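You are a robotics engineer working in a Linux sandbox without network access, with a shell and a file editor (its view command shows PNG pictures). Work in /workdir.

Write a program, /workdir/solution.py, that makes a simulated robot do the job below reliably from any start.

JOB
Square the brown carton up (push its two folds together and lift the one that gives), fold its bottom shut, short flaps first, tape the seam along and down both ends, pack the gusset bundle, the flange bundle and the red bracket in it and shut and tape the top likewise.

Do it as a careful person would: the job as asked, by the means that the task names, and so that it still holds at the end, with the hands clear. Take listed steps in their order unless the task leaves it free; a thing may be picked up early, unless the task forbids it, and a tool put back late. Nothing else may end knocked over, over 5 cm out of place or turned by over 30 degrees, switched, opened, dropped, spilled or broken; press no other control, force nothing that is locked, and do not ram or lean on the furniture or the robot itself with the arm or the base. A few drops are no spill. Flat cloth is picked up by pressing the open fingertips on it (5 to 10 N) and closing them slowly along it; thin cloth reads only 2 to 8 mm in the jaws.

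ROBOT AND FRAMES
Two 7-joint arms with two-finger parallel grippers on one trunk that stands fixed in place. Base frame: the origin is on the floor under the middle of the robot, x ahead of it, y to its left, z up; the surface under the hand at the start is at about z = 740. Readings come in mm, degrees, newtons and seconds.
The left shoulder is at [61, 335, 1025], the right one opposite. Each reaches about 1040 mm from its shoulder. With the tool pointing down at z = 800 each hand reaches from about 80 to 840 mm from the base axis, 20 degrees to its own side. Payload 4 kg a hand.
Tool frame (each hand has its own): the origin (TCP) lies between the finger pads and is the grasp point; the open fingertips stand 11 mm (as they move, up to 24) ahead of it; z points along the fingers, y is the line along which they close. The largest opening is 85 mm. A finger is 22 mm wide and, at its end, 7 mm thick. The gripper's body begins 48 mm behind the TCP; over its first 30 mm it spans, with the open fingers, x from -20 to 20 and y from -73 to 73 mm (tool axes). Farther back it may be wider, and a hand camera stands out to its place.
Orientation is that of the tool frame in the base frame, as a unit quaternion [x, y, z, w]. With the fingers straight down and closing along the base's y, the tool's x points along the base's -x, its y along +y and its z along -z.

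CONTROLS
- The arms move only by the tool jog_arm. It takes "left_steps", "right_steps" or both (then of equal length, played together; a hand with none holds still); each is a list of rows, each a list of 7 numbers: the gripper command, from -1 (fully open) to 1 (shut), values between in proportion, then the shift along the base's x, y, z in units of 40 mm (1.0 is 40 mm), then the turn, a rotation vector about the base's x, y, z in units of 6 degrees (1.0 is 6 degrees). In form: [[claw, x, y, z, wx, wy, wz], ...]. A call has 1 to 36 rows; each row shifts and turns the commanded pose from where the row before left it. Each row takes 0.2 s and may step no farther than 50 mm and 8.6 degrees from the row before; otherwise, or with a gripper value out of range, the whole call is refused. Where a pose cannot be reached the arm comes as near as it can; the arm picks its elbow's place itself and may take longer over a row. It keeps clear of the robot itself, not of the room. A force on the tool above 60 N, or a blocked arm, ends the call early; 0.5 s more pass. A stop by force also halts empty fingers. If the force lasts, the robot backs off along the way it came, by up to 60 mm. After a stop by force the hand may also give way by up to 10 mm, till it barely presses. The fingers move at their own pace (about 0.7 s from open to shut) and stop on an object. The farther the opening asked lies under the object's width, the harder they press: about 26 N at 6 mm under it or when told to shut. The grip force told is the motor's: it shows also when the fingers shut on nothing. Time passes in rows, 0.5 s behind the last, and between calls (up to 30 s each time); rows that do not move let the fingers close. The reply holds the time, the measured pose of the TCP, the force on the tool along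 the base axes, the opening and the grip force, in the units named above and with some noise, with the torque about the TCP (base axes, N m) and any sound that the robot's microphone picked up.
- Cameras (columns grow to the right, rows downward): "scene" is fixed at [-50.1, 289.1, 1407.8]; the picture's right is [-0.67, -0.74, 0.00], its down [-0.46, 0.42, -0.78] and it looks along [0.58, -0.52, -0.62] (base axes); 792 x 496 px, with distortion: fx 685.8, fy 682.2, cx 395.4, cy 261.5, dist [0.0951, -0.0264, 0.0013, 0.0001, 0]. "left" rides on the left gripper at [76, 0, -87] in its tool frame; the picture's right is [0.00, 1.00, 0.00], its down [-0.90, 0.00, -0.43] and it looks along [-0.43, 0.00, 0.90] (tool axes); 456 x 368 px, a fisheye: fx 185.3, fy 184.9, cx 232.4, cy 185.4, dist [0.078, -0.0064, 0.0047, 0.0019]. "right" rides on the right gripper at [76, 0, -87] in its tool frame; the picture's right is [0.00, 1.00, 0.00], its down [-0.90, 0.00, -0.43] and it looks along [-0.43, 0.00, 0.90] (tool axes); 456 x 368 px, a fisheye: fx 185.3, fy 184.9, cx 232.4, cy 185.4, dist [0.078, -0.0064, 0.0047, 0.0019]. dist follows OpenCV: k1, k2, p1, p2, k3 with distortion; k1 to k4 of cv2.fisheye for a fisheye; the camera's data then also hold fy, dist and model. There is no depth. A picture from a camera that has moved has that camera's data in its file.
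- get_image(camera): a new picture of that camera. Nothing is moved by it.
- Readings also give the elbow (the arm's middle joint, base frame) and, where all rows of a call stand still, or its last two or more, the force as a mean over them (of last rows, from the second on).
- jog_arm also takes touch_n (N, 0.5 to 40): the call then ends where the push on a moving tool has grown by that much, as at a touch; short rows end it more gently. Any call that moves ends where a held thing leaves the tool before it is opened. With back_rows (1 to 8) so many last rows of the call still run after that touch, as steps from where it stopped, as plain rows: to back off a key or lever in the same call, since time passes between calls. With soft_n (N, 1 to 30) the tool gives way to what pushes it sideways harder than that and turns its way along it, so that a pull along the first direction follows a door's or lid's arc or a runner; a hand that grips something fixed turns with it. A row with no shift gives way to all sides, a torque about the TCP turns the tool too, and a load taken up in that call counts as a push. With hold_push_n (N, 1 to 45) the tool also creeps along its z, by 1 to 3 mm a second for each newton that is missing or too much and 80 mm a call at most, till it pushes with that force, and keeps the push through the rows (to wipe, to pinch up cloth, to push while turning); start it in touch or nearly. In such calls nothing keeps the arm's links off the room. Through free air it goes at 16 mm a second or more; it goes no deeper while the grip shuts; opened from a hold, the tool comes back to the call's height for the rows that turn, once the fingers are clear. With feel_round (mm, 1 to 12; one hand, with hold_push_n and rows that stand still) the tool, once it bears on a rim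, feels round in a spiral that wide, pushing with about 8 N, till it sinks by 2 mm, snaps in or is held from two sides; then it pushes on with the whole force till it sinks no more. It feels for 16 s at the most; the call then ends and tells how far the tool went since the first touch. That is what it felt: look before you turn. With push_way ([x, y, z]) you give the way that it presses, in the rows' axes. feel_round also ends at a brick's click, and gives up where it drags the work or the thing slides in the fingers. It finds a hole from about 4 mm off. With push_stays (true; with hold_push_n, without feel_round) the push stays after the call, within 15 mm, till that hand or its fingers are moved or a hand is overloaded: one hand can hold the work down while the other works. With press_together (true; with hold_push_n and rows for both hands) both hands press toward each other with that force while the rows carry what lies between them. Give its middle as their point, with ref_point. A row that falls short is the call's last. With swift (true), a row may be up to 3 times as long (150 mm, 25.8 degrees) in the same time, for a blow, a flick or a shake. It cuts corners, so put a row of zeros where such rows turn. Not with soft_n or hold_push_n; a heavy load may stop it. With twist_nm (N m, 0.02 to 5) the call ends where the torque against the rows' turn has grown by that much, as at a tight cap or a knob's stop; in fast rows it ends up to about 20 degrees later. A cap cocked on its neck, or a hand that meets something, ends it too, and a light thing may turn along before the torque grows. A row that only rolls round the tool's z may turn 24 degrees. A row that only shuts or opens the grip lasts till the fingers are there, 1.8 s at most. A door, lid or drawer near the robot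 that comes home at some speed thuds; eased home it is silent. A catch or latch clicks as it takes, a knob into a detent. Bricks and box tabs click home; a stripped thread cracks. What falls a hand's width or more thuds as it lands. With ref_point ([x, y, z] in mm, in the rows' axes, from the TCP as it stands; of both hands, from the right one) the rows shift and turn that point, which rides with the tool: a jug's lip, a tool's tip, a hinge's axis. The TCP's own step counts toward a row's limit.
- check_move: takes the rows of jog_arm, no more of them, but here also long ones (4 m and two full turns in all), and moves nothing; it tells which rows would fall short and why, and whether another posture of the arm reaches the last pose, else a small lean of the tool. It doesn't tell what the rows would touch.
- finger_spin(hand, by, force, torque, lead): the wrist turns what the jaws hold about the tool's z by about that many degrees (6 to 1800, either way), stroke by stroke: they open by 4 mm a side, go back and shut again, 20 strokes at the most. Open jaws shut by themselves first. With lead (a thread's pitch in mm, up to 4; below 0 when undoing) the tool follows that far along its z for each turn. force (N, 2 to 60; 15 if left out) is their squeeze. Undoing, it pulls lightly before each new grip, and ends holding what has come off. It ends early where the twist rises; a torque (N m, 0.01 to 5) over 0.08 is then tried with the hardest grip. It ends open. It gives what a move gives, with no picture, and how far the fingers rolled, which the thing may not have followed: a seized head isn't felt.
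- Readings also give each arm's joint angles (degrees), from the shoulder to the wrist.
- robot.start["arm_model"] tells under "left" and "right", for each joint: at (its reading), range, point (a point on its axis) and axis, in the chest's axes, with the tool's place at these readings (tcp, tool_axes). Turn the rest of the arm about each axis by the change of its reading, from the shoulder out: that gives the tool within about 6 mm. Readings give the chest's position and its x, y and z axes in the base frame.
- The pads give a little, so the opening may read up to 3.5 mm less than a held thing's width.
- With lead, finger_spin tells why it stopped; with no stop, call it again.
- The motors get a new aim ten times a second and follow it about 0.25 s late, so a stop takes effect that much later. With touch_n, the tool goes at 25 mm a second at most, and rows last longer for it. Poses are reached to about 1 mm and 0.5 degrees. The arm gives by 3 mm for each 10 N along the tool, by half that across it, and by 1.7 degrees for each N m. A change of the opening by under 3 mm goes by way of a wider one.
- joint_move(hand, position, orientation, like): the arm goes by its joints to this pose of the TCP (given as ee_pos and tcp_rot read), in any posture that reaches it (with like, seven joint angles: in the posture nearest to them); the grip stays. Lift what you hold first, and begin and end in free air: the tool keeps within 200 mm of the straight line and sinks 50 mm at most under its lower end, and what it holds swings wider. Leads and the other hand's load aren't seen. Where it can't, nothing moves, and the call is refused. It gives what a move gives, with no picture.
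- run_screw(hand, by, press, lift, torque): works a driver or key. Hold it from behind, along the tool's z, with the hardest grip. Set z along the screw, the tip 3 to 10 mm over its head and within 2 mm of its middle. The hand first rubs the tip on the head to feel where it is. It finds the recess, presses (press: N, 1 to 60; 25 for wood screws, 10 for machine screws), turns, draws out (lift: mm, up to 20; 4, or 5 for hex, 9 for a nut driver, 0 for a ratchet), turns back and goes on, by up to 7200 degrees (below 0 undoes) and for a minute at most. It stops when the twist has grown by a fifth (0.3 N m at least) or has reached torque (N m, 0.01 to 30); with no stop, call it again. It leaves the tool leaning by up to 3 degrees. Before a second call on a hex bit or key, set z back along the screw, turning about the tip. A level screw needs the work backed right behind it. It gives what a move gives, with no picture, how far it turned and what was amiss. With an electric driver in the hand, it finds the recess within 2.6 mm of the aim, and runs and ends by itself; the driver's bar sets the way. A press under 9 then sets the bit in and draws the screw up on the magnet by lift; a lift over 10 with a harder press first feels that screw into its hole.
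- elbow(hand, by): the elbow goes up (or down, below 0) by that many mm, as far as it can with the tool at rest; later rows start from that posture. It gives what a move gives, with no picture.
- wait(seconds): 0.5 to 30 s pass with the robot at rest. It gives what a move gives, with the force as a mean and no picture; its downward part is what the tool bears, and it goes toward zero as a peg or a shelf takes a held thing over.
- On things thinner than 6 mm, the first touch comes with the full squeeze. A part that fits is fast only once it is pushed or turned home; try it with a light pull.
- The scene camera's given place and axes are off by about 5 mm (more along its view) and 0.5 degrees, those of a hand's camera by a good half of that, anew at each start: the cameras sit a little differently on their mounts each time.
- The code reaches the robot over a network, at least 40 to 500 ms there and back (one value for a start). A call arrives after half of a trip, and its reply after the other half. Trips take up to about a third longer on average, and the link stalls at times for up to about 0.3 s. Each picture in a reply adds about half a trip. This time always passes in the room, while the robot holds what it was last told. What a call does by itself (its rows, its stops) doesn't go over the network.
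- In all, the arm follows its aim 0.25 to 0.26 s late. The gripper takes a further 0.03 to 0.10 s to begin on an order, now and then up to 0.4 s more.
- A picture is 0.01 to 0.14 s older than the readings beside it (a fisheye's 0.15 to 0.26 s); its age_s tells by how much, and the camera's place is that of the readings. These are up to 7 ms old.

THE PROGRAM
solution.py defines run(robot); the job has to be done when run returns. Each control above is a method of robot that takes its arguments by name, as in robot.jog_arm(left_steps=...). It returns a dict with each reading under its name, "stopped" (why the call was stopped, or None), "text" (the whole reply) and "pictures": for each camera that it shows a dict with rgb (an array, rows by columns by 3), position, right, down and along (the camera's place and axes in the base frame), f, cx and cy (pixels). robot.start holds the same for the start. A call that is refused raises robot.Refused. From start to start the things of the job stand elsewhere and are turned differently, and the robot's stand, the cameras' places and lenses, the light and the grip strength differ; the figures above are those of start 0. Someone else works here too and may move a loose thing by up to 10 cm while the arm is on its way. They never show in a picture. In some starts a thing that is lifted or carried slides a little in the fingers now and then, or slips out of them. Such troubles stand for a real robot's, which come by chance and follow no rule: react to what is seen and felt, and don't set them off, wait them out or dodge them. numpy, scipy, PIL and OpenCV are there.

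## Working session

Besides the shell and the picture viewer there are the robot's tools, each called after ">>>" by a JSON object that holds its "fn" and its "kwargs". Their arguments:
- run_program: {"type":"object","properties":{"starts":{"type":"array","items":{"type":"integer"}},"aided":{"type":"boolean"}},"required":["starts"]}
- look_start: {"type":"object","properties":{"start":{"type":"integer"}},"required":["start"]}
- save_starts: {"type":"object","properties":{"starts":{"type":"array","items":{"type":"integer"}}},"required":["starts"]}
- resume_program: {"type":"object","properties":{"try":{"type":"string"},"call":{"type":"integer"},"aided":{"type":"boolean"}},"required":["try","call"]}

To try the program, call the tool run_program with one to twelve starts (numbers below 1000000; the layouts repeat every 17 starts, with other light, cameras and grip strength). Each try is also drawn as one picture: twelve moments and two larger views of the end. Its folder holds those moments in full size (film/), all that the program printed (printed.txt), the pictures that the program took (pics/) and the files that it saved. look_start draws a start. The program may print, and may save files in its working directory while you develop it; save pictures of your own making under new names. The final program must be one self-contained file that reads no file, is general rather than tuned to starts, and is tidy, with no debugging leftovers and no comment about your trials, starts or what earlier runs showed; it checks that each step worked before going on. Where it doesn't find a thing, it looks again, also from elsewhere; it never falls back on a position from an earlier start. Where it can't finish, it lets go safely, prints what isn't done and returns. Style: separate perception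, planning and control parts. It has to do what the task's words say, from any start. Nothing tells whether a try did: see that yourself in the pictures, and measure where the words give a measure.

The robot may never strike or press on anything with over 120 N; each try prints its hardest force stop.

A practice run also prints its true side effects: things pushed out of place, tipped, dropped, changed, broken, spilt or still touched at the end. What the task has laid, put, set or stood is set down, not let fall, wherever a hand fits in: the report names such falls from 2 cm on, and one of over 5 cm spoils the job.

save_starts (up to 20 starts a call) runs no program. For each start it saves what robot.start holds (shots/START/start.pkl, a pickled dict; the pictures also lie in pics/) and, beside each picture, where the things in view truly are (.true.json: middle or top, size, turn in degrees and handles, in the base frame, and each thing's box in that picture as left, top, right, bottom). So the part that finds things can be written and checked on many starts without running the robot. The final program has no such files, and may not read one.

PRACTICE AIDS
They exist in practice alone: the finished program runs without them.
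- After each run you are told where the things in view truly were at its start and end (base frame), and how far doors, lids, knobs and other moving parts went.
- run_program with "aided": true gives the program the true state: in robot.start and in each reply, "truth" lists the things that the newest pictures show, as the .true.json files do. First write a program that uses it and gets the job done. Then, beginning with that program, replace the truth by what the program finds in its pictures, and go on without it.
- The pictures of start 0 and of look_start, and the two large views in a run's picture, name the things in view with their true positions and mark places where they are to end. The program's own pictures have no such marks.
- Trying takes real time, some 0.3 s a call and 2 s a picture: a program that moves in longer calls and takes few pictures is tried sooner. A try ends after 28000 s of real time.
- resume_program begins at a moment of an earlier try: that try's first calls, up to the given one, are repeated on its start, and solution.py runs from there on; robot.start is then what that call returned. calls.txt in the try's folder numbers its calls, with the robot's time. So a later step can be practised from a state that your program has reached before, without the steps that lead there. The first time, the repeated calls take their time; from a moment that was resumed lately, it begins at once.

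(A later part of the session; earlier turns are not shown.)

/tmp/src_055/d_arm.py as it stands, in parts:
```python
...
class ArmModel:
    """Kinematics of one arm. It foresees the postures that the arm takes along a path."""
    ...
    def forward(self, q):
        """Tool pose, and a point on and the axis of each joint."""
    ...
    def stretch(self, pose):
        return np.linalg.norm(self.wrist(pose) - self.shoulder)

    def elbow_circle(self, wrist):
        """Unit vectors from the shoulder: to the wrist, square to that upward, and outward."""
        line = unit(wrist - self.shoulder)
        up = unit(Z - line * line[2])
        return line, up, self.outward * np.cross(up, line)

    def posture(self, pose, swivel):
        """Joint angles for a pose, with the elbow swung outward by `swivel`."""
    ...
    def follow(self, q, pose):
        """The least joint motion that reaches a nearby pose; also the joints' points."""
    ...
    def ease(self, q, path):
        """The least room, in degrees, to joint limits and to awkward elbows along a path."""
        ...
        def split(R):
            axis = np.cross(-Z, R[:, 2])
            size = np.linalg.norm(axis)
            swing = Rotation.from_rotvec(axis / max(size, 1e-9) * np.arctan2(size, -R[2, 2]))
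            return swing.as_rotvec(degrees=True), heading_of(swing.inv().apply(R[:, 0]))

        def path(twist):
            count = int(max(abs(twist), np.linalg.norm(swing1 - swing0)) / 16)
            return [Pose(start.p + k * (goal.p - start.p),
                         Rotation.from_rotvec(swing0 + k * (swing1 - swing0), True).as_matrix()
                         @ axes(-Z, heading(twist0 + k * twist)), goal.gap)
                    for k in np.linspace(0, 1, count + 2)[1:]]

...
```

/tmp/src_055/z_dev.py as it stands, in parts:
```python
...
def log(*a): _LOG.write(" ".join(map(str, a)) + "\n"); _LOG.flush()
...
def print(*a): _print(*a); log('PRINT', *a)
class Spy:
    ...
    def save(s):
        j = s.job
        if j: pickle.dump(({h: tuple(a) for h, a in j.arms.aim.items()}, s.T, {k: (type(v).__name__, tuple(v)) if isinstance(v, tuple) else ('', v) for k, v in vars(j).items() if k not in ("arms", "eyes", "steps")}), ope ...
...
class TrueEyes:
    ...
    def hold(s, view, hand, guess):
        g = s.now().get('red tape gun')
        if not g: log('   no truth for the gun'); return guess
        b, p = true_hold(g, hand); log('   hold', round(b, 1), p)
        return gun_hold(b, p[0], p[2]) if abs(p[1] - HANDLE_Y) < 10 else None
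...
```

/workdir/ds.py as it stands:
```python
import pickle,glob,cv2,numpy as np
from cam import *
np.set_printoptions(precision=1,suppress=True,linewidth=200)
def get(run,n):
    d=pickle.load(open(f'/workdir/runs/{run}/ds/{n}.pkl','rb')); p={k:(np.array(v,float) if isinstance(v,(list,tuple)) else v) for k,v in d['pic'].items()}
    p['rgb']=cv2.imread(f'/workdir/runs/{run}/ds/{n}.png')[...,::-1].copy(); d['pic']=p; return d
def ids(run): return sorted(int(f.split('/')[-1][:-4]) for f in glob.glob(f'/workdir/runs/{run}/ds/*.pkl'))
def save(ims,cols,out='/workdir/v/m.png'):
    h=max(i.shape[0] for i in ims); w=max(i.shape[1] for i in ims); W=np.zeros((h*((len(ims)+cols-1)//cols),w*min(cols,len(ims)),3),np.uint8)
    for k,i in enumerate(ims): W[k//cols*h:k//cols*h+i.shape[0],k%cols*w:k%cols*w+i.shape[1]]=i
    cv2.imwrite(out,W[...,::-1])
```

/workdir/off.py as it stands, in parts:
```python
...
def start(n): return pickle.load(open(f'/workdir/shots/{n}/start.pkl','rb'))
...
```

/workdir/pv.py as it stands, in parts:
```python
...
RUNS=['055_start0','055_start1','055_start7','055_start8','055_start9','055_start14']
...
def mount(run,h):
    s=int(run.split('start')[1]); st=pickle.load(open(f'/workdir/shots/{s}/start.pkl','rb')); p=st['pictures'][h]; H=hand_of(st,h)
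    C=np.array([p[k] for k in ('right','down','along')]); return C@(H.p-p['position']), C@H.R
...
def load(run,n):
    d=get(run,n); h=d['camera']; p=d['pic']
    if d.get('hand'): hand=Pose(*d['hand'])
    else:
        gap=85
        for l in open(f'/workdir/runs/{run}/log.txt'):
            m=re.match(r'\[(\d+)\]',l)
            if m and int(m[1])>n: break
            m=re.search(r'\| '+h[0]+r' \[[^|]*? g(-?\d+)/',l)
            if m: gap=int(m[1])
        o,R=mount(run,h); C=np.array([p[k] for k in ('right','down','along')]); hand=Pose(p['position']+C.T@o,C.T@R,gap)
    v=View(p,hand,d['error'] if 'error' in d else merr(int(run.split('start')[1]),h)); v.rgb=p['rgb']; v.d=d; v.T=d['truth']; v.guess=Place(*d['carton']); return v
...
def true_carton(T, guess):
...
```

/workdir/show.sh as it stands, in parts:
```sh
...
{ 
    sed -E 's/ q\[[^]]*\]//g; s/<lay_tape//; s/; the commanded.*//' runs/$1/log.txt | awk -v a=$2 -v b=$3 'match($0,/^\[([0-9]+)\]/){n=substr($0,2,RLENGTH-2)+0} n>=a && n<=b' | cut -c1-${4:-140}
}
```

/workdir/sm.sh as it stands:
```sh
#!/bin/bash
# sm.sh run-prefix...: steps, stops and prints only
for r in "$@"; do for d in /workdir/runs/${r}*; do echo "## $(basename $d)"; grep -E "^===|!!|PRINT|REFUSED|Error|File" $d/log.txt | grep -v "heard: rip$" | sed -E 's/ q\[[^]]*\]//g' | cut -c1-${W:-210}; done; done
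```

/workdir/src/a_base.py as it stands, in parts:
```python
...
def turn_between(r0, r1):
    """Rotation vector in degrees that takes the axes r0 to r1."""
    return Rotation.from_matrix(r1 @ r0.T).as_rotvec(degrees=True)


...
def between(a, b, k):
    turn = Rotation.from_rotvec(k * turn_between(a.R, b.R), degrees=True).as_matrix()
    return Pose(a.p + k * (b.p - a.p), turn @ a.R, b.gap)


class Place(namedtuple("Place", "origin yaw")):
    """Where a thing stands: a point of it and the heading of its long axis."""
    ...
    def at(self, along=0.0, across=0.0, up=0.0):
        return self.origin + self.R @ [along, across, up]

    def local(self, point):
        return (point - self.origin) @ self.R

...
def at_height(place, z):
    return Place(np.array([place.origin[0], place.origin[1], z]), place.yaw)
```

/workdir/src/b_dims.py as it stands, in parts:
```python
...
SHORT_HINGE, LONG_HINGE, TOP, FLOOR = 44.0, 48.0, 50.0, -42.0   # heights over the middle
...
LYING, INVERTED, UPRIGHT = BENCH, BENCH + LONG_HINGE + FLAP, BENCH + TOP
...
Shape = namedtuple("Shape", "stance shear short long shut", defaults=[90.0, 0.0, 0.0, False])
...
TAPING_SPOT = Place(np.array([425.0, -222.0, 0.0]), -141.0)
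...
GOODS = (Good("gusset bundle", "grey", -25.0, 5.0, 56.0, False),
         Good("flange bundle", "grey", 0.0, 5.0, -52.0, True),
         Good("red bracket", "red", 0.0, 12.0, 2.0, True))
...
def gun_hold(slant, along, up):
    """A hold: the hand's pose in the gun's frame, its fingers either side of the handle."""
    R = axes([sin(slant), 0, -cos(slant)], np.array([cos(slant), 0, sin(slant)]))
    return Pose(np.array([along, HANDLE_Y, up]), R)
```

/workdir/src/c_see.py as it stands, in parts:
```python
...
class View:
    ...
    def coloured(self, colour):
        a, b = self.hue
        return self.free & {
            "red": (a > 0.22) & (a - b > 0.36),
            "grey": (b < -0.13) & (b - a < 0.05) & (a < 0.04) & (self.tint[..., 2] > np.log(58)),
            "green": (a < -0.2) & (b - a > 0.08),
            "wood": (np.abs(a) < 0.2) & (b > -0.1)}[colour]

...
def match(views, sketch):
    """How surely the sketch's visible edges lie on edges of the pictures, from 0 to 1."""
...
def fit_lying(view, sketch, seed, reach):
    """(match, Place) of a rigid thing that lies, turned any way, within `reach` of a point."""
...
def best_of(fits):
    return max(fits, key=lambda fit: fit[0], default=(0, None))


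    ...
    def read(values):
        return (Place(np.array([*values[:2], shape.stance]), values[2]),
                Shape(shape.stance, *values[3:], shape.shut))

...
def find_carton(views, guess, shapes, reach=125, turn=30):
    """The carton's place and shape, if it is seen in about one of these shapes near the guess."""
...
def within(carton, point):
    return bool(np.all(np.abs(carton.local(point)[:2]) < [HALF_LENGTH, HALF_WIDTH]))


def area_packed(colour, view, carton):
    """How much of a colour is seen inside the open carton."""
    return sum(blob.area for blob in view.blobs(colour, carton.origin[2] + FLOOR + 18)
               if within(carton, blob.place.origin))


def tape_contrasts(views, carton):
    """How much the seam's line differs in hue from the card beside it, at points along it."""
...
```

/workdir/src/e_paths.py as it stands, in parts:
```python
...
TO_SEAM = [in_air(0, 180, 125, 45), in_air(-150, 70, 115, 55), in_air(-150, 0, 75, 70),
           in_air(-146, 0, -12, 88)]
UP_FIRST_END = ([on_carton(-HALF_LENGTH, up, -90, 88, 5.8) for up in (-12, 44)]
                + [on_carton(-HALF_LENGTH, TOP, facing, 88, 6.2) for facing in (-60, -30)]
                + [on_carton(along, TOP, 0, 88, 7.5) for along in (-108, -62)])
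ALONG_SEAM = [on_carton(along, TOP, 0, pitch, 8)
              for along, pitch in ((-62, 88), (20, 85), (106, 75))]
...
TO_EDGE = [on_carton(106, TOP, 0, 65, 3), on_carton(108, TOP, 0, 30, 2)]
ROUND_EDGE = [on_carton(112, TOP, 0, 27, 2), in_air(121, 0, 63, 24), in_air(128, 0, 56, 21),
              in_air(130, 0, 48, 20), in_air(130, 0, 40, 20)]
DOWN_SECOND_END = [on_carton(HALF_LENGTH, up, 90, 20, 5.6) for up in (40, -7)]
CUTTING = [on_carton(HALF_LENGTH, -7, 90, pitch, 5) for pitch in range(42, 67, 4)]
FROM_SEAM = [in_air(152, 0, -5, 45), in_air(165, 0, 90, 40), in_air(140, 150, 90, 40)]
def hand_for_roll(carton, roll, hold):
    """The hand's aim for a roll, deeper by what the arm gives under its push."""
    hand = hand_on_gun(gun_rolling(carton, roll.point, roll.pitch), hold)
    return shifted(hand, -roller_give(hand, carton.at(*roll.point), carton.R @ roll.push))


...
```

```bash
cd /workdir; cat > /tmp/p15.py <<'E'
exec(open('/workdir/pv.py').read())
ims=[]
for run in RUNS:
  for n in ids(run):
    d=get(run,n)
    if d['tag']!='pack': continue
    v=load(run,n); tr=true_carton(v.T,v.guess); c=find_carton([v],tr[0],[Shape(UPRIGHT)])[0]
    ins={k:c.local(np.array(t['centre'])).round() for k,t in v.T.items() if k in [g.name for g in GOODS] and within(c,np.array(t['centre']))}
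    print(run,n,[round(area_packed(col,v,c)) for col in ('grey','red')],[round(best_of(fit_lying(v,sk,c.at(g.slot,0,FLOOR),24) for sk in GOOD_SKETCHES[g.name])[0],2) for g in GOODS],list(ins.values()))
    im=v.rgb.copy(); m=v.coloured('grey'); im2=im.copy(); im2[m]=(0,255,255); im2[v.coloured('red')]=(255,0,255); ims.append(np.vstack([im[40:270,80:380],im2[40:270,80:380]]))
save(ims,6)
E
python3 /tmp/p15.py
```

```text
055_start0 260 [2952, 0] [np.float64(0.97), np.float64(0.5), np.float64(0.67)] [array([ 60.,   2., -34.])]
055_start0 279 [5766, 0] [np.float64(0.97), np.float64(0.98), np.float64(0.73)] [array([ 60.,   2., -34.]), array([-56., -23., -31.])]
055_start0 298 [5814, 3236] [np.float64(0.97), np.float64(1.0), np.float64(0.98)] [array([ 60.,   2., -34.]), array([-60., -23., -31.]), array([  2., -22., -28.])]
055_start1 199 [3038, 0] [np.float64(0.97), np.float64(0.49), np.float64(0.68)] [array([ 62.,   5., -34.])]
055_start1 218 [5922, 0] [np.float64(0.97), np.float64(0.98), np.float64(0.67)] [array([ 61.,   5., -34.]), array([-57., -21., -31.])]
055_start1 237 [6170, 3320] [np.float64(0.97), np.float64(0.98), np.float64(0.97)] [array([ 61.,   5., -34.]), array([-59., -20., -31.]), array([  2., -20., -29.])]
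055_start8 224 [3004, 0] [np.float64(0.97), np.float64(0.49), np.float64(0.71)] [array([ 63.,   1., -34.])]
055_start8 244 [6042, 0] [np.float64(0.97), np.float64(0.97), np.float64(0.68)] [array([ 62.,   1., -34.]), array([-54., -21., -31.])]
055_start8 263 [6094, 3266] [np.float64(0.97), np.float64(0.98), np.float64(0.97)] [array([ 62.,   1., -34.]), array([-58., -21., -31.]), array([  4., -23., -28.])]
055_start14 206 [2956, 0] [np.float64(0.97), np.float64(0.54), np.float64(0.69)] [array([ 61.,   1., -34.])]
055_start14 225 [5718, 0] [np.float64(0.97), np.float64(0.99), np.float64(0.72)] [array([ 61.,   1., -34.]), array([-56., -23., -31.])]
055_start14 246 [5626, 3318] [np.float64(0.97), np.float64(0.97), np.float64(0.99)] [array([ 62.,   1., -34.]), array([-58., -23., -31.]), array([  4., -21., -28.])]
```

View /workdir/v/m.png

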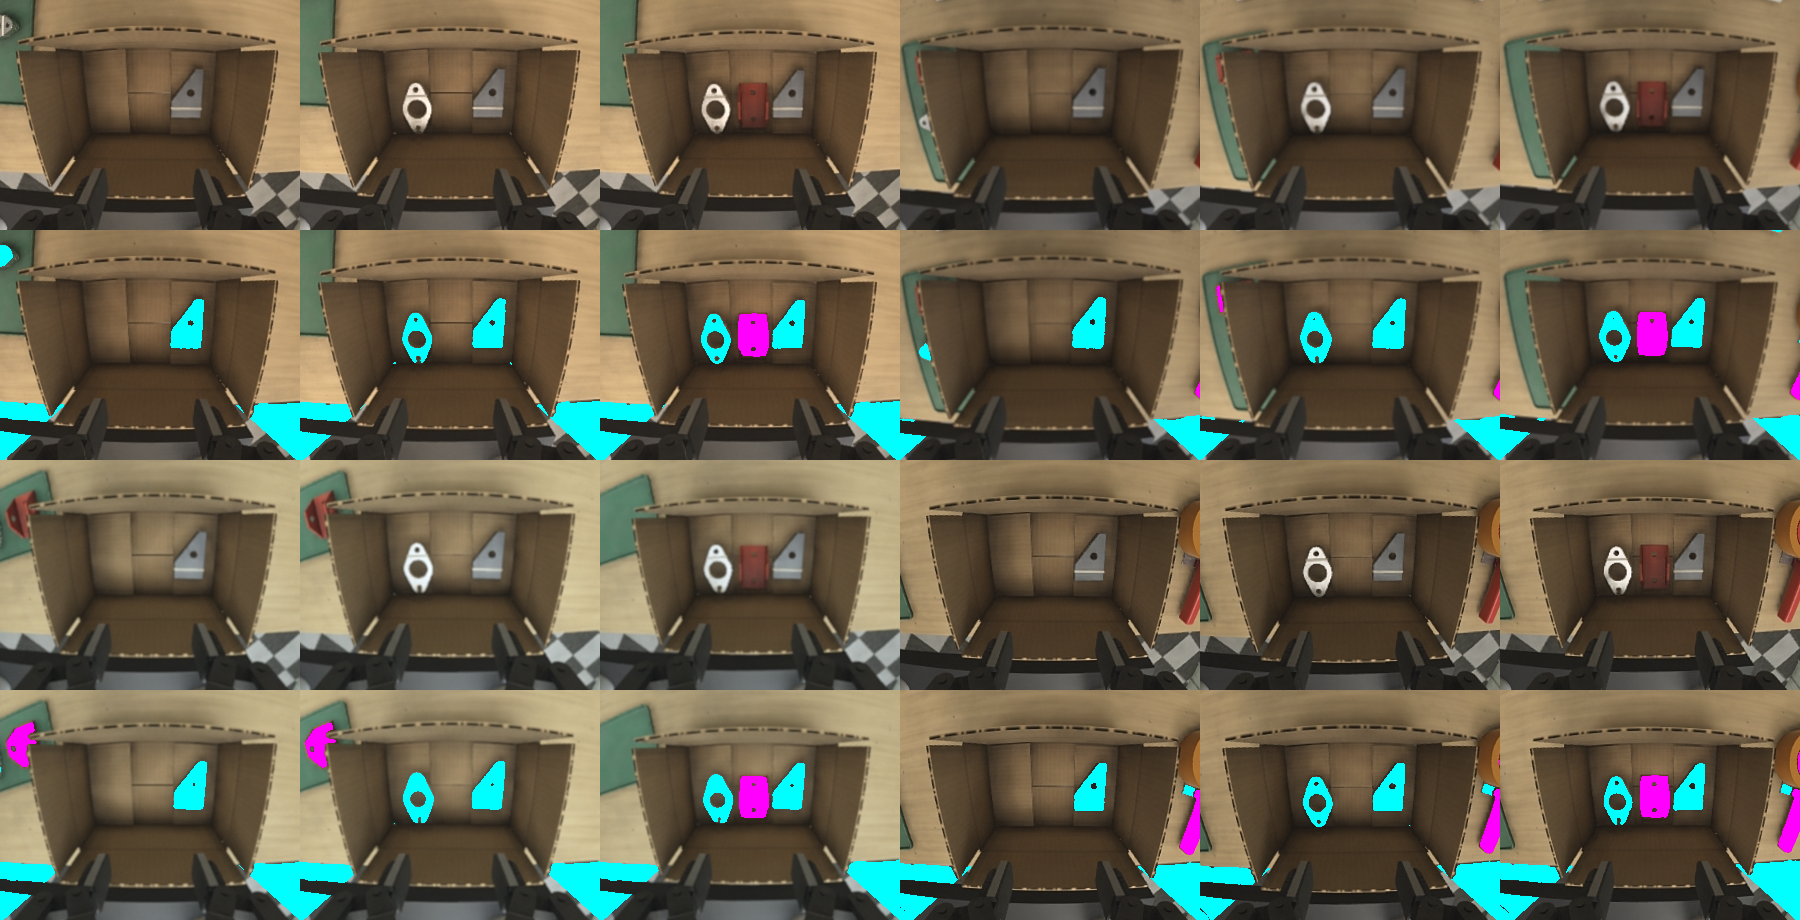

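```bash
cd /workdir; for r in 055_start0 055_start1 055_start7 055_start8; do W=200 ./sm.sh $r | grep -v -E "^===|touch|heard: snap|heard: rip" | sed -E 's/; the commanded.*//' | cut -c1-200; done; cat > /tmp/p16.py <<'E'
exec(open('/workdir/pv.py').read())
np.set_printoptions(precision=0,suppress=True,linewidth=200)
ims=[]
for run,ns in (('055_start0',(168,173,174)),('055_start1',(149,154,155)),('055_start8',(171,176,177)),('055_start14',(155,160,161))):
    V=[load(run,n) for n in ns]; tr=true_carton(V[0].T,V[0].guess)
    r=find_carton(V[1:],tr[0],[tr[1]])
    for v in V: print(run,tape_contrasts([v],r[0])*100)
    ims+=[v.rgb for v in V[1:]]
save(ims,4)
E
python3 /tmp/p16.py
```

```text
## 055_start0
[30] carry<stand_up 88s | l [440 -56 862] F[-0.8 0. 0.5] g55/0 | r [443 -333 863] F[-0.5 -0.8 0.7] g55/0 !! stopped in row 3 (left hand): the held thing left the tool
[87] take_gun<tape 272s | r [534 -694 985] F[0.1 0. 0.9] g0/19 !! stopped in row 9 (right hand): the held thing left the tool
PRINT Trying to tape the bottom: a hand was stopped (stopped in row 9 (right hand): the held thing left the tool
[192] carry<turn_over 530s | l [440 -60 899] F[-0.5 2.5 1.4] g55/0 | r [451 -332 902] F[-0.4 -2.5 1.1] g55/0 !! stopped in row 3 (left hand): the held thing left the tool
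PRINT Trying to turn it over: a hand was stopped (stopped in row 3 (left hand): the held thing left the tool
[202] carry<turn_over 553s | l [439 -62 927] F[0.3 2.2 -1.4] g55/0 | r [443 -329 928] F[0.8 -1. -0.6] g54/1 !! stopped in row 23 (left hand): the held thing left the tool
PRINT Trying to turn it over: a hand was stopped (stopped in row 23 (left hand): the held thing left the tool
[235] carry<turn_over 632s | l [443 -58 802] F[0. 0. 0.7] g55/0 | r [445 -333 803] F[-0.4 0.4 0.2] g55/0 !! stopped in row 3 (left hand): the held thing left the tool
[256] pack 680s | l [421 -249 782] F[-0.1 -0.3 -2.4] g50/26 !! stopped in row 7 (left hand): the force on the tool changed by as much as was asked
[275] pack 720s | l [425 -145 782] F[-1.5 0.9 -2.1] g48/26 !! stopped in row 7 (left hand): the force on the tool changed by as much as was asked
[294] pack 759s | l [423 -196 787] F[0.6 0.9 -2.2] g48/26 !! stopped in row 8 (left hand): the force on the tool changed by as much as was asked
PRINT The carton is packed, shut and taped.
## 055_start1
[31] carry<stand_up 93s | l [441 -55 861] F[1. 1.7 -0.9] g55/0 | r [439 -333 862] F[-0.4 -0.5 0.6] g55/0 !! stopped in row 4 (left hand): the held thing left the tool
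[128] lay_tape<tape 364s | r [158 -374 1022] F[10.5 5.4 22.1] g35/42 !! the right upper arm leant on something, up to 26 N
[129] press<lay_tape 366s | r [177 -364 1019] F[3.6 -2.6 2. ] g34/42 !! the right upper arm leant on something, up to 26 N
[130] press<lay_tape 368s | r [186 -358 1018] F[1.7 -1.4 0.7] g31/42 !! the right upper arm leant on something, up to 9 N
[131] press<lay_tape 370s | r [187 -357 1018] F[-2.7 -2.8 -0.4] g31/42 !! the right upper arm leant on something, up to 5 N
[132] press<lay_tape 374s | r [190 -355 970] F[-4.9 -3. -1.3] g30/42 !! the right upper arm leant on something, up to 9 N
[174] carry<turn_over 490s | l [446 -54 802] F[0. 0.1 -0.6] g55/0 | r [444 -335 803] F[0.1 -0.1 -0.1] g55/0 !! stopped in row 4 (left hand): the held thing left the tool
[195] pack 536s | l [421 -249 782] F[-0.1 1.3 -2.1] g50/42 !! stopped in row 7 (left hand): the force on the tool changed by as much as was asked
[214] pack 574s | l [422 -146 782] F[-0.1 0.1 -1.7] g48/42 !! stopped in row 7 (left hand): the force on the tool changed by as much as was asked
[233] pack 613s | l [422 -199 787] F[0.2 0.5 -1.3] g48/42 !! stopped in row 7 (left hand): the force on the tool changed by as much as was asked
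[288] take_gun<tape 776s | r [441 -557 985] F[0.1 -0.1 0. ] g0/33 !! stopped in row 9 (right hand): the held thing left the tool
PRINT Trying to tape the top: a hand was stopped (stopped in row 9 (right hand): the held thing left the tool
[333] leave_top<lay_tape 869s | l [353 -246 868] F[0.3 -0.4 2.3] g85/0 !! stopped in row 3 (left hand): the held thing left the tool
PRINT Trying to tape the top: a hand was stopped (stopped in row 16 (right hand): the held thing left the tool
[390] press<lay_tape 1020s | r [199 -332 994] F[8.5 0.4 3.7] g22/41 !! the right upper arm leant on something, up to 9 N
[391] lay_tape<tape 1022s | l [417 -200 892] F[-0.2 0. 0. ] g85/0 !! the right upper arm leant on something, up to 8 N
[392] hold_shut<lay_tape 1025s | l [417 -200 855] F[-0.2 0.5 1.5] g85/0 !! the right upper arm leant on something, up to 8 N
[393] hold_shut<lay_tape 1026s | l [417 -200 854] F[0.5 2.2 11.3] g85/0 !! the right upper arm leant on something, up to 8 N
[394] hold_shut<lay_tape 1028s | l [417 -200 854] F[-1.8 5.4 20.1] g85/2 !! the right upper arm leant on something, up to 8 N
[395] lay_tape<tape 1033s | r [142 -364 931] F[2.1 -5.5 -1.1] g22/41 !! the right upper arm leant on something, up to 19 N
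[396] press<lay_tape 1035s | r [146 -362 932] F[0.5 -6.8 -6.4] g22/41 !! the right upper arm leant on something, up to 8 N
[397] press<lay_tape 1037s | r [148 -361 932] F[0.2 -7.8 -5.2] g22/41 !! the right upper arm leant on something, up to 8 N
[398] press<lay_tape 1040s | r [156 -357 886] F[-0.9 -7.8 -2.9] g22/41 !! the right upper arm leant on something, up to 8 N
[402] lay_tape<tape 1051s | r [184 -341 950] F[9.8 -1.9 -9.9] g22/41 !! the right upper arm leant on something, up to 11 N
[403] leave_top<lay_tape 1054s | l [352 -88 922] F[-0.2 -0.1 0. ] g85/0 !! the right upper arm leant on something, up to 10 N
[404] lay_tape<tape 1060s | l [404 144 1076] F[0.4 -0.1 0. ] g85/0 !! the right upper arm leant on something, up to 10 N
PRINT The carton is packed, shut and taped.
## 055_start14
[32] carry<stand_up 95s | l [441 -56 864] F[0.5 0.4 0.6] g55/0 | r [440 -334 862] F[0.2 -1. 0.2] g53/0 !! stopped in row 4 (left hand): the held thing left the tool
[181] carry<turn_over 491s | l [444 -56 803] F[0.2 0.6 0.3] g55/0 | r [444 -333 801] F[-0.5 0.4 -0.2] g55/0 !! stopped in row 3 (right hand): the held thing left the tool
[202] pack 535s | l [421 -248 783] F[1.5 0.5 -2.4] g50/21 !! stopped in row 7 (left hand): the force on the tool changed by as much as was asked
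[221] pack 572s | l [424 -143 783] F[-0.4 0.4 -1.7] g48/21 !! stopped in row 7 (left hand): the force on the tool changed by as much as was asked
[242] pack 611s | l [424 -196 787] F[-0.8 -0.1 -2.3] g48/21 !! stopped in row 7 (left hand): the force on the tool changed by as much as was asked
PRINT The carton is packed, shut and taped.
## 055_start7
[30] carry<stand_up 85s | l [439 -57 862] F[0.1 -0.4 0.1] g55/0 | r [440 -333 862] F[1. -0.6 -0.8] g54/0 !! stopped in row 3 (left hand): the held thing left the tool
[111] leave_top<lay_tape 319s | l [352 -245 942] F[-0.8 -0.1 1.2] g85/0 !! stopped in row 3 (left hand): the held thing left the tool
[115] put_gun_back<tape 338s | r [566 -526 1015] F[-0.2 0.3 0.7] g0/24 !! heard: thud, thud
PRINT Trying to tape the bottom: a hand was stopped (stopped in row 10 (right hand): the held thing left the tool
PRINT Trying to tape the bottom: the tape gun is not to be seen.
PRINT Trying to tape the bottom: the tape gun is not to be seen.
PRINT Not done: tape the bottom, turn it over, pack the gusset bundle, pack the flange bundle, pack the red bracket, fold the short top flaps, fold the long top flaps, tape the top.
## 055_start8
PRINT Trying to square the carton up: the carton is not to be seen.
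[54] carry<stand_up 114s | l [440 -57 862] F[0.5 1.1 -0.4] g55/0 | r [441 -332 862] F[0.3 0. -0.1] g55/0 !! stopped in row 3 (left hand): the held thing left the tool
[135] leave_top<lay_tape 344s | l [347 -246 946] F[-0.3 0.3 -0.1] g85/0 !! stopped in row 4 (left hand): the held thing left the tool
[149] lay_tape<tape 385s | r [157 -375 1024] F[15.5 -4.3 17. ] g35/36 !! the right upper arm leant on something, up to 26 N
[150] press<lay_tape 387s | r [168 -368 1024] F[5.3 -9.1 7. ] g34/36 !! the right upper arm leant on something, up to 25 N
[151] press<lay_tape 389s | r [172 -366 1023] F[1.6 -8.9 7.2] g34/34 !! the right upper arm leant on something, up to 14 N
[152] press<lay_tape 391s | r [175 -363 1022] F[1.8 -6.1 4.6] g33/33 !! the right upper arm leant on something, up to 12 N
[153] press<lay_tape 394s | r [192 -356 973] F[1.6 -13.9 0.6] g34/36 !! the right upper arm leant on something, up to 22 N
[154] press<lay_tape 399s | r [216 -336 1031] F[-3.5 -1.7 -3.3] g28/28 !! the right upper arm leant on something, up to 10 N
[196] carry<turn_over 515s | l [446 -53 802] F[0.4 0.7 0.9] g55/0 | r [446 -337 802] F[-0.5 0. -0.2] g55/0 !! stopped in row 4 (left hand): the held thing left the tool
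[219] pack 569s | l [422 -250 782] F[-0.7 -0.3 -2.6] g50/36 !! stopped in row 7 (left hand): the force on the tool changed by as much as was asked
[240] pack 615s | l [426 -148 781] F[-0.5 0.4 -2. ] g48/36 !! stopped in row 7 (left hand): the force on the tool changed by as much as was asked
[259] pack 659s | l [423 -197 787] F[-1. 1. -1.1] g48/36 !! stopped in row 8 (left hand): the force on the tool changed by as much as was asked
[343] leave_top<lay_tape 888s | l [354 -245 869] F[0. -0.1 0. ] g86/0 !! stopped in row 3 (left hand): the held thing left the tool
[350] press<lay_tape 911s | r [293 -296 1059] F[4.2 3.1 7.7] g30/33 !! stopped in row 11 (right hand): the arm was blocked
PRINT Trying to tape the top: a hand was stopped (stopped in row 11 (right hand): the arm was blocked
[364] take_gun<tape 947s | r [206 -497 939] F[-0.5 0.8 -0.7] g45/0 !! right hand out of reach, approached as far as the arm can: row 4 (row 4: joint 4 at its end (1 is at the shoulder); short by 16.0 
[365] take_gun<tape 948s | r [206 -498 937] F[0. -0.6 0.3] g45/0 !! right hand out of reach, approached as far as the arm can: row 1 (row 1: joint 4 at its end (1 is at the shoulder); short by 26.0 
[366] take_gun<tape 949s | r [207 -499 936] F[1.2 0.2 -0.2] g45/0 !! right hand out of reach, approached as far as the arm can: row 1 (row 1: joint 4 at its end (1 is at the shoulder); short by 25.0 
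[367] take_gun<tape 950s | r [207 -499 935] F[0.6 0.1 0.9] g45/0 !! right hand out of reach, approached as far as the arm can: row 1 (row 1: joint 4 at its end (1 is at the shoulder); short by 23.0 
PRINT Trying to tape the top: the right hand cannot get to where it is needed.
[373] take_gun<tape 965s | r [209 -497 940] F[0.2 -0.6 0.6] g45/0 !! right hand out of reach, approached as far as the arm can: row 4 (row 4: joint 4 at its end (1 is at the shoulder); short by 18.0 
[374] take_gun<tape 966s | r [209 -498 940] F[0.7 0. -0.8] g45/0 !! right hand out of reach, approached as far as the arm can: row 1 (row 1: joint 4 at its end (1 is at the shoulder); short by 24.0 
[375] take_gun<tape 967s | r [209 -498 939] F[1.2 -0.6 0.1] g45/0 !! right hand out of reach, approached as far as the arm can: row 1 (row 1: joint 4 at its end (1 is at the shoulder); short by 27.0 
[376] take_gun<tape 968s | r [209 -499 937] F[-0.4 -0.1 0.9] g45/0 !! right hand out of reach, approached as far as the arm can: row 1 (row 1: joint 4 at its end (1 is at the shoulder); short by 26.0 
PRINT Trying to tape the top: the right hand cannot get to where it is needed.
PRINT Not done: tape the top.
055_start0 [27. 25. 20. 15. 12. 20. 15.  7.  7.  9. 15.  0.  0.  0.  0.  0.  0.]
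055_start0 [ 0.  0.  0.  0.  0.  0.  0.  0.  0.  0.  0.  0.  0. 22.  0.  0.  0.]
055_start0 [ 0.  0.  0.  0.  0.  0.  0.  0.  0.  0.  0.  0.  0.  0.  0. 32. 31.]
055_start1 [28. 26. 24. 21.  8.  0.  0.  1.  0.  0.  0.  0.  0.  0.  0.  0.  0.]
055_start1 [ 0.  0.  0.  0.  0.  0.  0.  0.  0.  0.  0.  0.  0. 20.  0.  0.  0.]
055_start1 [0. 0. 0. 0. 0. 0. 0. 0. 0. 0. 0. 0. 0. 0. 0. 0. 0.]
055_start8 [26. 22. 18. 14. 12.  1.  0.  1.  1.  1.  1.  0.  0.  0.  0.  0.  0.]
055_start8 [ 0.  0.  0.  0.  0.  0.  0.  0.  0.  0.  0.  0.  0. 23.  0.  0.  0.]
055_start8 [0. 0. 0. 0. 0. 0. 0. 0. 0. 0. 0. 0. 0. 0. 0. 1. 0.]
055_start14 [27. 25. 21. 16. 11. 19. 15.  7.  6.  7. 10.  0.  0.  0.  0.  0.  0.]
055_start14 [ 0.  0.  0.  0.  0.  0.  0.  0.  0.  0.  0.  0. 22. 22.  0.  0.  0.]
055_start14 [ 0.  0.  0.  0.  0.  0.  0.  0.  0.  0.  0.  0.  0.  0.  0.  0. 25.]
```

View /workdir/v/m.png

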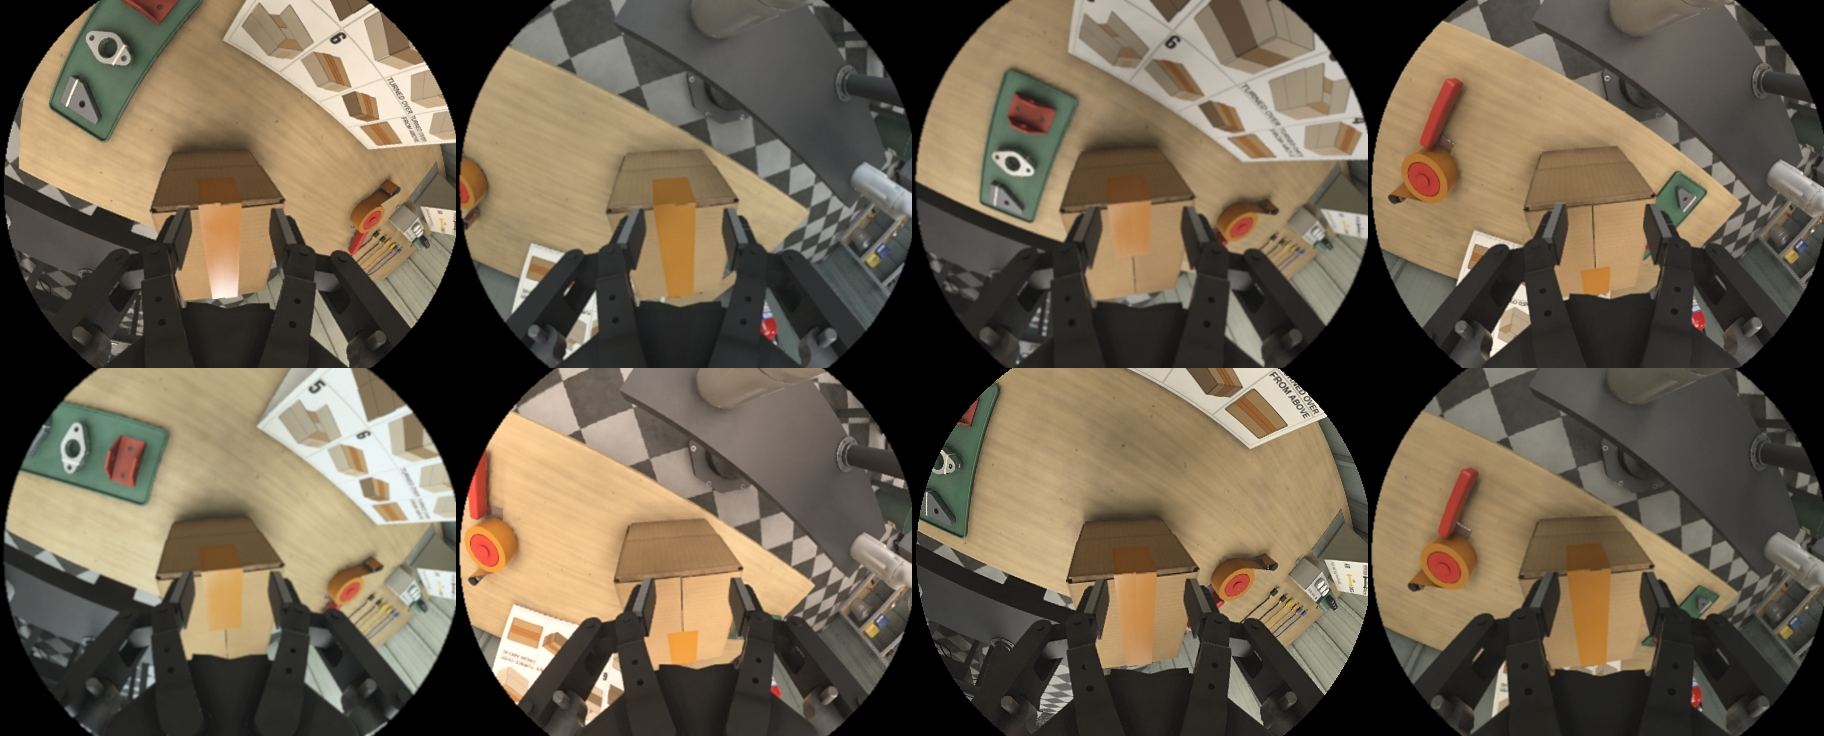

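```bash
cd /workdir; diff /tmp/src_055/b_dims.py src/b_dims.py | grep -i spot; cat > /tmp/p17.py <<'E'
exec(open('/workdir/pv.py').read())
def segdist(P,a,b):
    k=np.clip((P-a)@(b-a)/((b-a)@(b-a)),0,1); return np.linalg.norm(P-(a+k[:,None]*(b-a)),axis=1)
for run in RUNS:
    s=int(run.split('start')[1]); st=pickle.load(open(f'/workdir/shots/{s}/start.pkl','rb')); m=ArmModel(st,'right'); hold=gun_hold(48,-56,2.5); out=[]
    for l in open(f'/workdir/runs/{run}/log.txt'):
        if l.startswith('   hold'):
            w=l.replace('[',' ').replace(']',' ').split(); hold=gun_hold(float(w[1]),float(w[2]),float(w[4]))
        mm=re.match(r'\[(\d+)\] (\S*lay_tape\S*).*\| r \[.*?q\[(.*?)\]',l)
        if not mm: continue
        q=np.array(mm[3].split(),float); tool,pts,_=m.forward(q); _,up,o=m.elbow_circle(pts[5]); e=pts[3]-m.shoulder
        R=tool.R@hold.R.T; p=tool.p-R@hold.p; G=p+np.array([[x,-17.5,0] for x in np.linspace(-154,-21,8)])@R.T
        out.append(f"{mm[1]}:{np.degrees(np.arctan2(e@o,e@up)):.0f}/{segdist(G,m.shoulder,pts[3]).min():.0f}{'*' if 'leant' in l else ''}")
    print(run,' '.join(out))
E
python3 /tmp/p17.py
```

```text
< TAPING_SPOT = Place(np.array([412.0, -215.0, 0.0]), -148.0)
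> TAPING_SPOT = Place(np.array([425.0, -222.0, 0.0]), -141.0)
055_start0 112:34/253 113:31/365 115:31/365 120:31/365 121:29/372 122:29/354 123:29/348 124:29/348 125:29/346 126:28/346 127:28/346 128:28/346 129:26/342 130:26/342 131:26/342 133:19/299 134:19/299 135:19/299 136:7/184 137:7/184 138:10/83 143:14/75 144:14/71 145:15/90 146:15/90 147:10/87 148:10/87 149:8/95 150:8/95 151:8/104 152:8/104 153:8/75 156:14/181 357:12/239 358:14/372 360:13/373 365:13/373 366:13/375 367:12/361 368:12/357 369:12/355 370:12/350 371:12/350 372:12/350 373:11/340 374:11/340 376:8/291 377:8/291 378:8/291 379:3/174 380:3/173 381:3/173 382:1/77 387:0/112 388:1/99 389:1/100 390:1/139 391:0/89 392:-0/79 395:-0/178
055_start1 92:62/293 93:46/384 95:46/384 100:47/384 101:44/392 102:44/373 103:44/368 104:44/362 105:44/362 106:44/362 107:44/364 108:44/360 109:43/364 110:41/362 111:41/362 112:41/364 114:34/336 115:34/335 116:34/336 117:23/233 118:23/230 119:23/230 120:45/119 121:45/119 122:45/119 128:55/76* 129:56/77* 130:56/79* 131:55/82* 132:56/85* 133:42/118 134:40/109 137:46/226 313:59/282 314:43/400 316:44/402 321:44/402 322:42/403 323:42/391 324:41/386 325:41/386 326:41/385 327:41/381 328:41/381 329:41/380 330:41/380 331:41/380 332:38/372 334:34/328 335:34/328 336:34/328 337:31/215 338:39/130 365:85/289 366:60/415 368:61/413 373:61/417 374:60/416 375:58/408 376:58/404 377:58/404 378:58/401 379:58/398 380:58/398 381:58/398 382:57/399 383:57/399 384:57/399 385:55/387 386:55/387 388:53/333 389:63/211 390:88/81* 395:97/78* 396:97/75* 397:97/75* 398:96/108* 399:83/80* 400:83/80 401:83/84 402:82/72* 405:81/226*
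055_start7 90:32/272 91:31/374 93:31/373 98:31/373 99:29/379 100:29/359 101:29/354 102:30/348 103:30/347 104:29/348 105:29/347 106:29/347 107:29/347 108:26/346 109:26/346 110:26/347 112:18/317 113:2/202 114:1/146
055_start8 115:29/254 116:28/369 118:28/368 123:28/368 124:26/374 125:26/353 126:27/349 127:27/349 128:27/345 129:27/345 130:27/345 131:27/345 132:27/345 133:26/345 134:23/343 136:16/309 137:16/309 138:16/309 139:4/202 140:4/202 141:4/202 142:5/80 143:5/79 144:5/79 149:8/62* 150:9/61* 151:9/65* 152:9/61* 153:10/82* 154:6/93* 155:6/93 156:5/77 159:8/178 319:26/255 320:23/387 322:23/384 328:23/384 329:23/385 330:22/374 331:22/369 332:22/369 333:22/369 334:22/368 335:22/363 336:22/364 337:22/362 338:22/366 339:22/362 340:20/356 341:20/356 342:20/356 344:16/312 345:16/312 346:16/312 347:8/203 348:8/203 349:8/203 350:8/160
055_start9 
055_start14 97:67/292 98:48/381 100:48/378 105:48/378 106:47/387 107:46/370 108:46/365 109:46/362 110:46/362 111:46/360 112:46/358 113:46/358 114:46/358 115:43/357 116:42/357 117:42/357 119:35/319 120:35/319 121:35/319 122:30/218 123:30/218 124:30/218 125:52/118 126:52/118 131:63/77 132:63/80 133:63/80 134:61/90 135:48/109 136:48/109 137:45/117 138:45/117 139:42/133 140:47/100 143:50/230 307:66/289 308:48/406 310:47/406 316:47/406 317:46/404 318:45/395 319:45/391 320:45/389 321:45/391 322:45/391 323:45/391 324:42/375 325:42/375 327:37/327 328:38/210 329:59/95 335:66/110 336:65/103 337:64/137 338:54/100 339:53/92 342:53/233
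```

```bash
cd /workdir; cat > /tmp/p18.py <<'E'
exec(open('/workdir/pv.py').read())
def segdist(P,a,b):
    k=np.clip((P-a)@(b-a)/((b-a)@(b-a)),0,1); return np.linalg.norm(P-(a+k[:,None]*(b-a)),axis=1)
st=pickle.load(open(f'/workdir/shots/14/start.pkl','rb')); m=ArmModel(st,'right')
print(m.low,m.high)
ROLLS=[*TO_SEAM,*UP_FIRST_END,*ALONG_SEAM,*TO_EDGE,*ROUND_EDGE,*DOWN_SECOND_END,*CUTTING[:4],*FROM_SEAM]
for spot in (Place(np.array([412.,-215,0]),-148.),TAPING_SPOT):
 for z in (INVERTED,UPRIGHT):
  for slant in (38,48):
    c=at_height(spot,z); hold=gun_hold(slant,-56,2.5); path=[hand_for_roll(c,r,hold) for r in ROLLS]; out=[]
    for sw in (0,15,30,45,60,75):
        q=m.posture(path[0],sw); room=m.ease(q,path); before=path[0]; best=(1e9,0)
        for goal in path:
            cnt=max(np.linalg.norm(goal.p-before.p)/15,np.linalg.norm(turn_between(before.R,goal.R))/3)
            for k in np.linspace(0,1,int(cnt)+2)[1:]:
                pose=between(before,goal,k); q,pts=m.follow(q,pose); _,up,o=m.elbow_circle(pts[5]); e=pts[3]-m.shoulder
                R=pose.R@hold.R.T; p=pose.p-R@hold.p; G=p+np.array([[x,-17.5,0] for x in np.linspace(-154,-21,8)])@R.T
                best=min(best,(segdist(G,m.shoulder,pts[3]).min(),np.degrees(np.arctan2(e@o,e@up))))
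            before=goal
        out.append(f'{sw}: r{room:.0f} d{best[0]:.0f}@{best[1]:.0f}')
    print(spot.yaw,z,slant,' | '.join(out))
E
python3 /tmp/p18.py
```

```text
[-175. -126. -175.    2. -175. -117. -175.] [175. 126. 175. 145. 175. 117. 175.]
-148.0 864.0 38 0: r-8 d47@-4 | 15: r-4 d50@3 | 30: r1 d56@10 | 45: r6 d62@40 | 60: r10 d65@70 | 75: r1 d65@94
-148.0 864.0 48 0: r-5 d54@-8 | 15: r1 d59@2 | 30: r5 d63@13 | 45: r9 d69@30 | 60: r13 d75@71 | 75: r-1 d74@98
-148.0 790.0 38 0: r2 d51@-5 | 15: r7 d54@4 | 30: r11 d58@15 | 45: r15 d66@33 | 60: r14 d77@58 | 75: r3 d74@88
-148.0 790.0 48 0: r7 d60@-6 | 15: r10 d63@2 | 30: r13 d67@10 | 45: r21 d74@26 | 60: r15 d82@65 | 75: r2 d80@91
-141.0 864.0 38 0: r-10 d82@-4 | 15: r-9 d86@4 | 30: r-4 d92@14 | 45: r-0 d104@41 | 60: r3 d108@67 | 75: r3 d108@91
-141.0 864.0 48 0: r-8 d98@-5 | 15: r-3 d103@2 | 30: r2 d108@10 | 45: r7 d116@36 | 60: r9 d121@67 | 75: r2 d120@93
-141.0 790.0 38 0: r-3 d93@-5 | 15: r1 d95@6 | 30: r5 d99@18 | 45: r8 d105@35 | 60: r10 d114@58 | 75: r4 d116@87
-141.0 790.0 48 0: r2 d104@-6 | 15: r8 d108@3 | 30: r12 d112@14 | 45: r16 d119@31 | 60: r15 d126@57 | 75: r3 d127@88
```

```bash
cd /workdir; cat > /tmp/p19.py <<'E'
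exec(open('/workdir/pv.py').read())
def segdist(P,a,b):
    k=np.clip((P-a)@(b-a)/((b-a)@(b-a)),0,1); return np.linalg.norm(P-(a+k[:,None]*(b-a)),axis=1)
st=pickle.load(open(f'/workdir/shots/14/start.pkl','rb')); m=ArmModel(st,'right'); ml=ArmModel(st,'left')
ROLLS=[*TO_SEAM,*UP_FIRST_END,*ALONG_SEAM,*TO_EDGE,*ROUND_EDGE,*DOWN_SECOND_END,*CUTTING[:5],*FROM_SEAM]
c=at_height(TAPING_SPOT,INVERTED); hold=gun_hold(44,-56,2.5); path=[hand_for_roll(c,r,hold) for r in ROLLS]
q=m.posture(path[0],55); before=path[0]
for r,goal in zip(ROLLS,path):
    for k in np.linspace(0,1,12)[1:]: q,pts=m.follow(q,between(before,goal,k))
    before=goal; _,up,o=m.elbow_circle(pts[5]); e=pts[3]-m.shoulder
    print(r.point,r.pitch,goal.p.round(),q.round(),round(m.stretch(goal)),round(np.degrees(np.arctan2(e@o,e@up))))
E
python3 /tmp/p19.py; grep -E "see_hold|   hold" runs/055_start{0,1,14,8,7}/log.txt | grep "   hold" | cut -c6-80
```

```text
[  0. 180. 125.] 45 [ 449. -437. 1152.] [-70.  52. -70.  63. -12. 106. -29.] 620 56
[-150.   70.  115.] 55 [ 520. -238. 1160.] [-47.  45. -67.  66. -15.  90. -47.] 612 49
[-150.    0.   75.] 70 [ 515. -153. 1136.] [-31.  44. -60.  63. -12.  91. -63.] 623 44
[-146.    0.  -12.] 88 [ 560. -116. 1051.] [-12.  57. -50.  44.  -5. 102. -76.] 680 44
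[-126.    0.  -12.] 88 [ 539. -133. 1051.] [-16.  54. -51.  52.  -6.  99. -75.] 659 43
[-126.    0.   44.] 88 [ 539. -133. 1107.] [-14.  52. -51.  43.  -7. 107. -79.] 682 44
[-124.4    0.    56. ] 88 [ 538. -133. 1119.] [-13.  52. -52.  41.  -7. 109. -80.] 686 44
[-120.     0.    60.4] 88 [ 537. -134. 1122.] [-13.  52. -52.  41.  -8. 109. -80.] 687 45
[-108.    0.   62.] 88 [ 531. -138. 1123.] [-15.  51. -52.  43.  -8. 109. -79.] 682 44
[-62.   0.  62.] 88 [ 496. -167. 1123.] [-22.  46. -54.  55.  -9. 105. -76.] 650 42
[-62.   0.  62.] 88 [ 496. -167. 1123.] [-22.  46. -54.  55.  -9. 105. -76.] 650 42
[20.  0. 62.] 85 [ 424. -226. 1124.] [-40.  38. -58.  74. -12. 100. -66.] 586 38
[106.   0.  62.] 75 [ 328. -303. 1123.] [-70.  29. -67.  92. -16.  99. -43.] 508 33
[106.   0.  62.] 65 [ 302. -325. 1118.] [-84.  29. -72.  98. -18.  97. -30.] 478 34
[108.   0.  62.] 30 [ 222. -390. 1052.] [-111.   51.  -74.  113.  -11.   89.    5.] 402 52
[112.   0.  62.] 27 [ 214. -396. 1043.] [-112.   54.  -73.  114.   -9.   90.    8.] 400 54
[121.   0.  63.] 24 [ 203. -405. 1037.] [-114.   57.  -73.  113.   -8.   91.   10.] 402 56
[128.   0.  56.] 21 [ 193. -413. 1022.] [-115.   61.  -71.  113.   -5.   91.   13.] 402 58
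[130.   0.  48.] 20 [ 190. -415. 1011.] [-115.   63.  -70.  113.   -4.   91.   14.] 401 58
[130.   0.  40.] 20 [ 190. -415. 1003.] [-115.   64.  -69.  114.   -3.   90.   14.] 400 58
[126.   0.  40.] 20 [ 195. -411. 1005.] [-114.   63.  -70.  114.   -4.   89.   14.] 398 58
[126.   0.  -7.] 20 [ 195. -411.  958.] [-112.   68.  -65.  115.    1.   85.   15.] 394 59
[126.   0.  -7.] 42 [ 235. -379. 1016.] [-104.   47.  -71.  115.   -8.   84.   -2.] 394 47
[126.   0.  -7.] 46 [ 244. -371. 1025.] [-101.   44.  -71.  114.   -9.   85.   -5.] 399 45
[126.   0.  -7.] 50 [ 254. -364. 1032.] [-98.  41. -71. 113. -10.  85.  -9.] 405 43
[126.   0.  -7.] 54 [ 263. -356. 1038.] [-95.  38. -71. 111. -11.  86. -13.] 412 41
[126.   0.  -7.] 58 [ 274. -348. 1044.] [-91.  36. -70. 110. -12.  86. -17.] 421 39
[152.   0.  -5.] 45 [ 218. -393. 1022.] [-106.   45.  -71.  113.   -6.   88.   -2.] 401 46
[165.   0.  90.] 40 [ 197. -410. 1106.] [-115.   41.  -78.  106.  -12.  103.   -1.] 440 47
[140. 150.  90.] 40 [ 311. -510. 1106.] [-92.  52. -68.  78. -10. 110. -10.] 567 52
055_start0/log.txt:   hold 43.1 [-52.9 -18.1  -1.1]
055_start0/log.txt:   hold 43.3 [-52.7 -17.8  -1.5]
055_start0/log.txt:   hold 42.3 [-53.2 -16.8  -1. ]
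055_start0/log.txt:   hold 43.6 [-52.7 -17.2  -0.9]
055_start0/log.txt:   hold 43.8 [-53.4 -17.8  -0.5]
055_start0/log.txt:   hold 42.5 [-54.6 -17.   -0.2]
055_start1/log.txt:   hold 48.6 [-56.1 -17.4   3. ]
055_start1/log.txt:   hold 48.6 [-56.7 -17.3   3. ]
055_start1/log.txt:   hold 17.6 [-73.9 -16.6  11.2]
055_start1/log.txt:   hold 45.7 [-54.9 -17.4   0.5]
055_start1/log.txt:   hold 45.1 [-54.8 -17.3   0.5]
055_start1/log.txt:   hold 46.6 [-55.  -17.8   1.2]
055_start1/log.txt:   hold 46.3 [-55.8 -17.5   1. ]
055_start1/log.txt:   hold 46.7 [-55.6 -17.5   1.6]
055_start14/log.txt:   hold 47.2 [-57.1 -17.2   1.7]
055_start14/log.txt:   hold 46.9 [-57.6 -17.3   1.9]
055_start14/log.txt:   hold 46.2 [-56.9 -17.2   1.7]
055_start14/log.txt:   hold 48.4 [-54.9 -16.8   2.7]
055_start14/log.txt:   hold 48.3 [-54.2 -16.8   3.4]
055_start14/log.txt:   hold 47.2 [-54.3 -17.7   3.2]
055_start8/log.txt:   hold 45.0 [-53.4 -17.9   0.6]
055_start8/log.txt:   hold 45.4 [-53.  -17.8   0.4]
055_start8/log.txt:   hold 39.7 [-73.2 -16.6   8.8]
055_start8/log.txt:   hold 44.2 [-53.8 -16.9  -0.7]
055_start8/log.txt:   hold 43.8 [-54.6 -17.3  -0.6]
055_start7/log.txt:   hold 50.4 [-56.5 -17.    4.6]
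055_start7/log.txt:   hold 50.5 [-55.7 -16.6   5. ]
```

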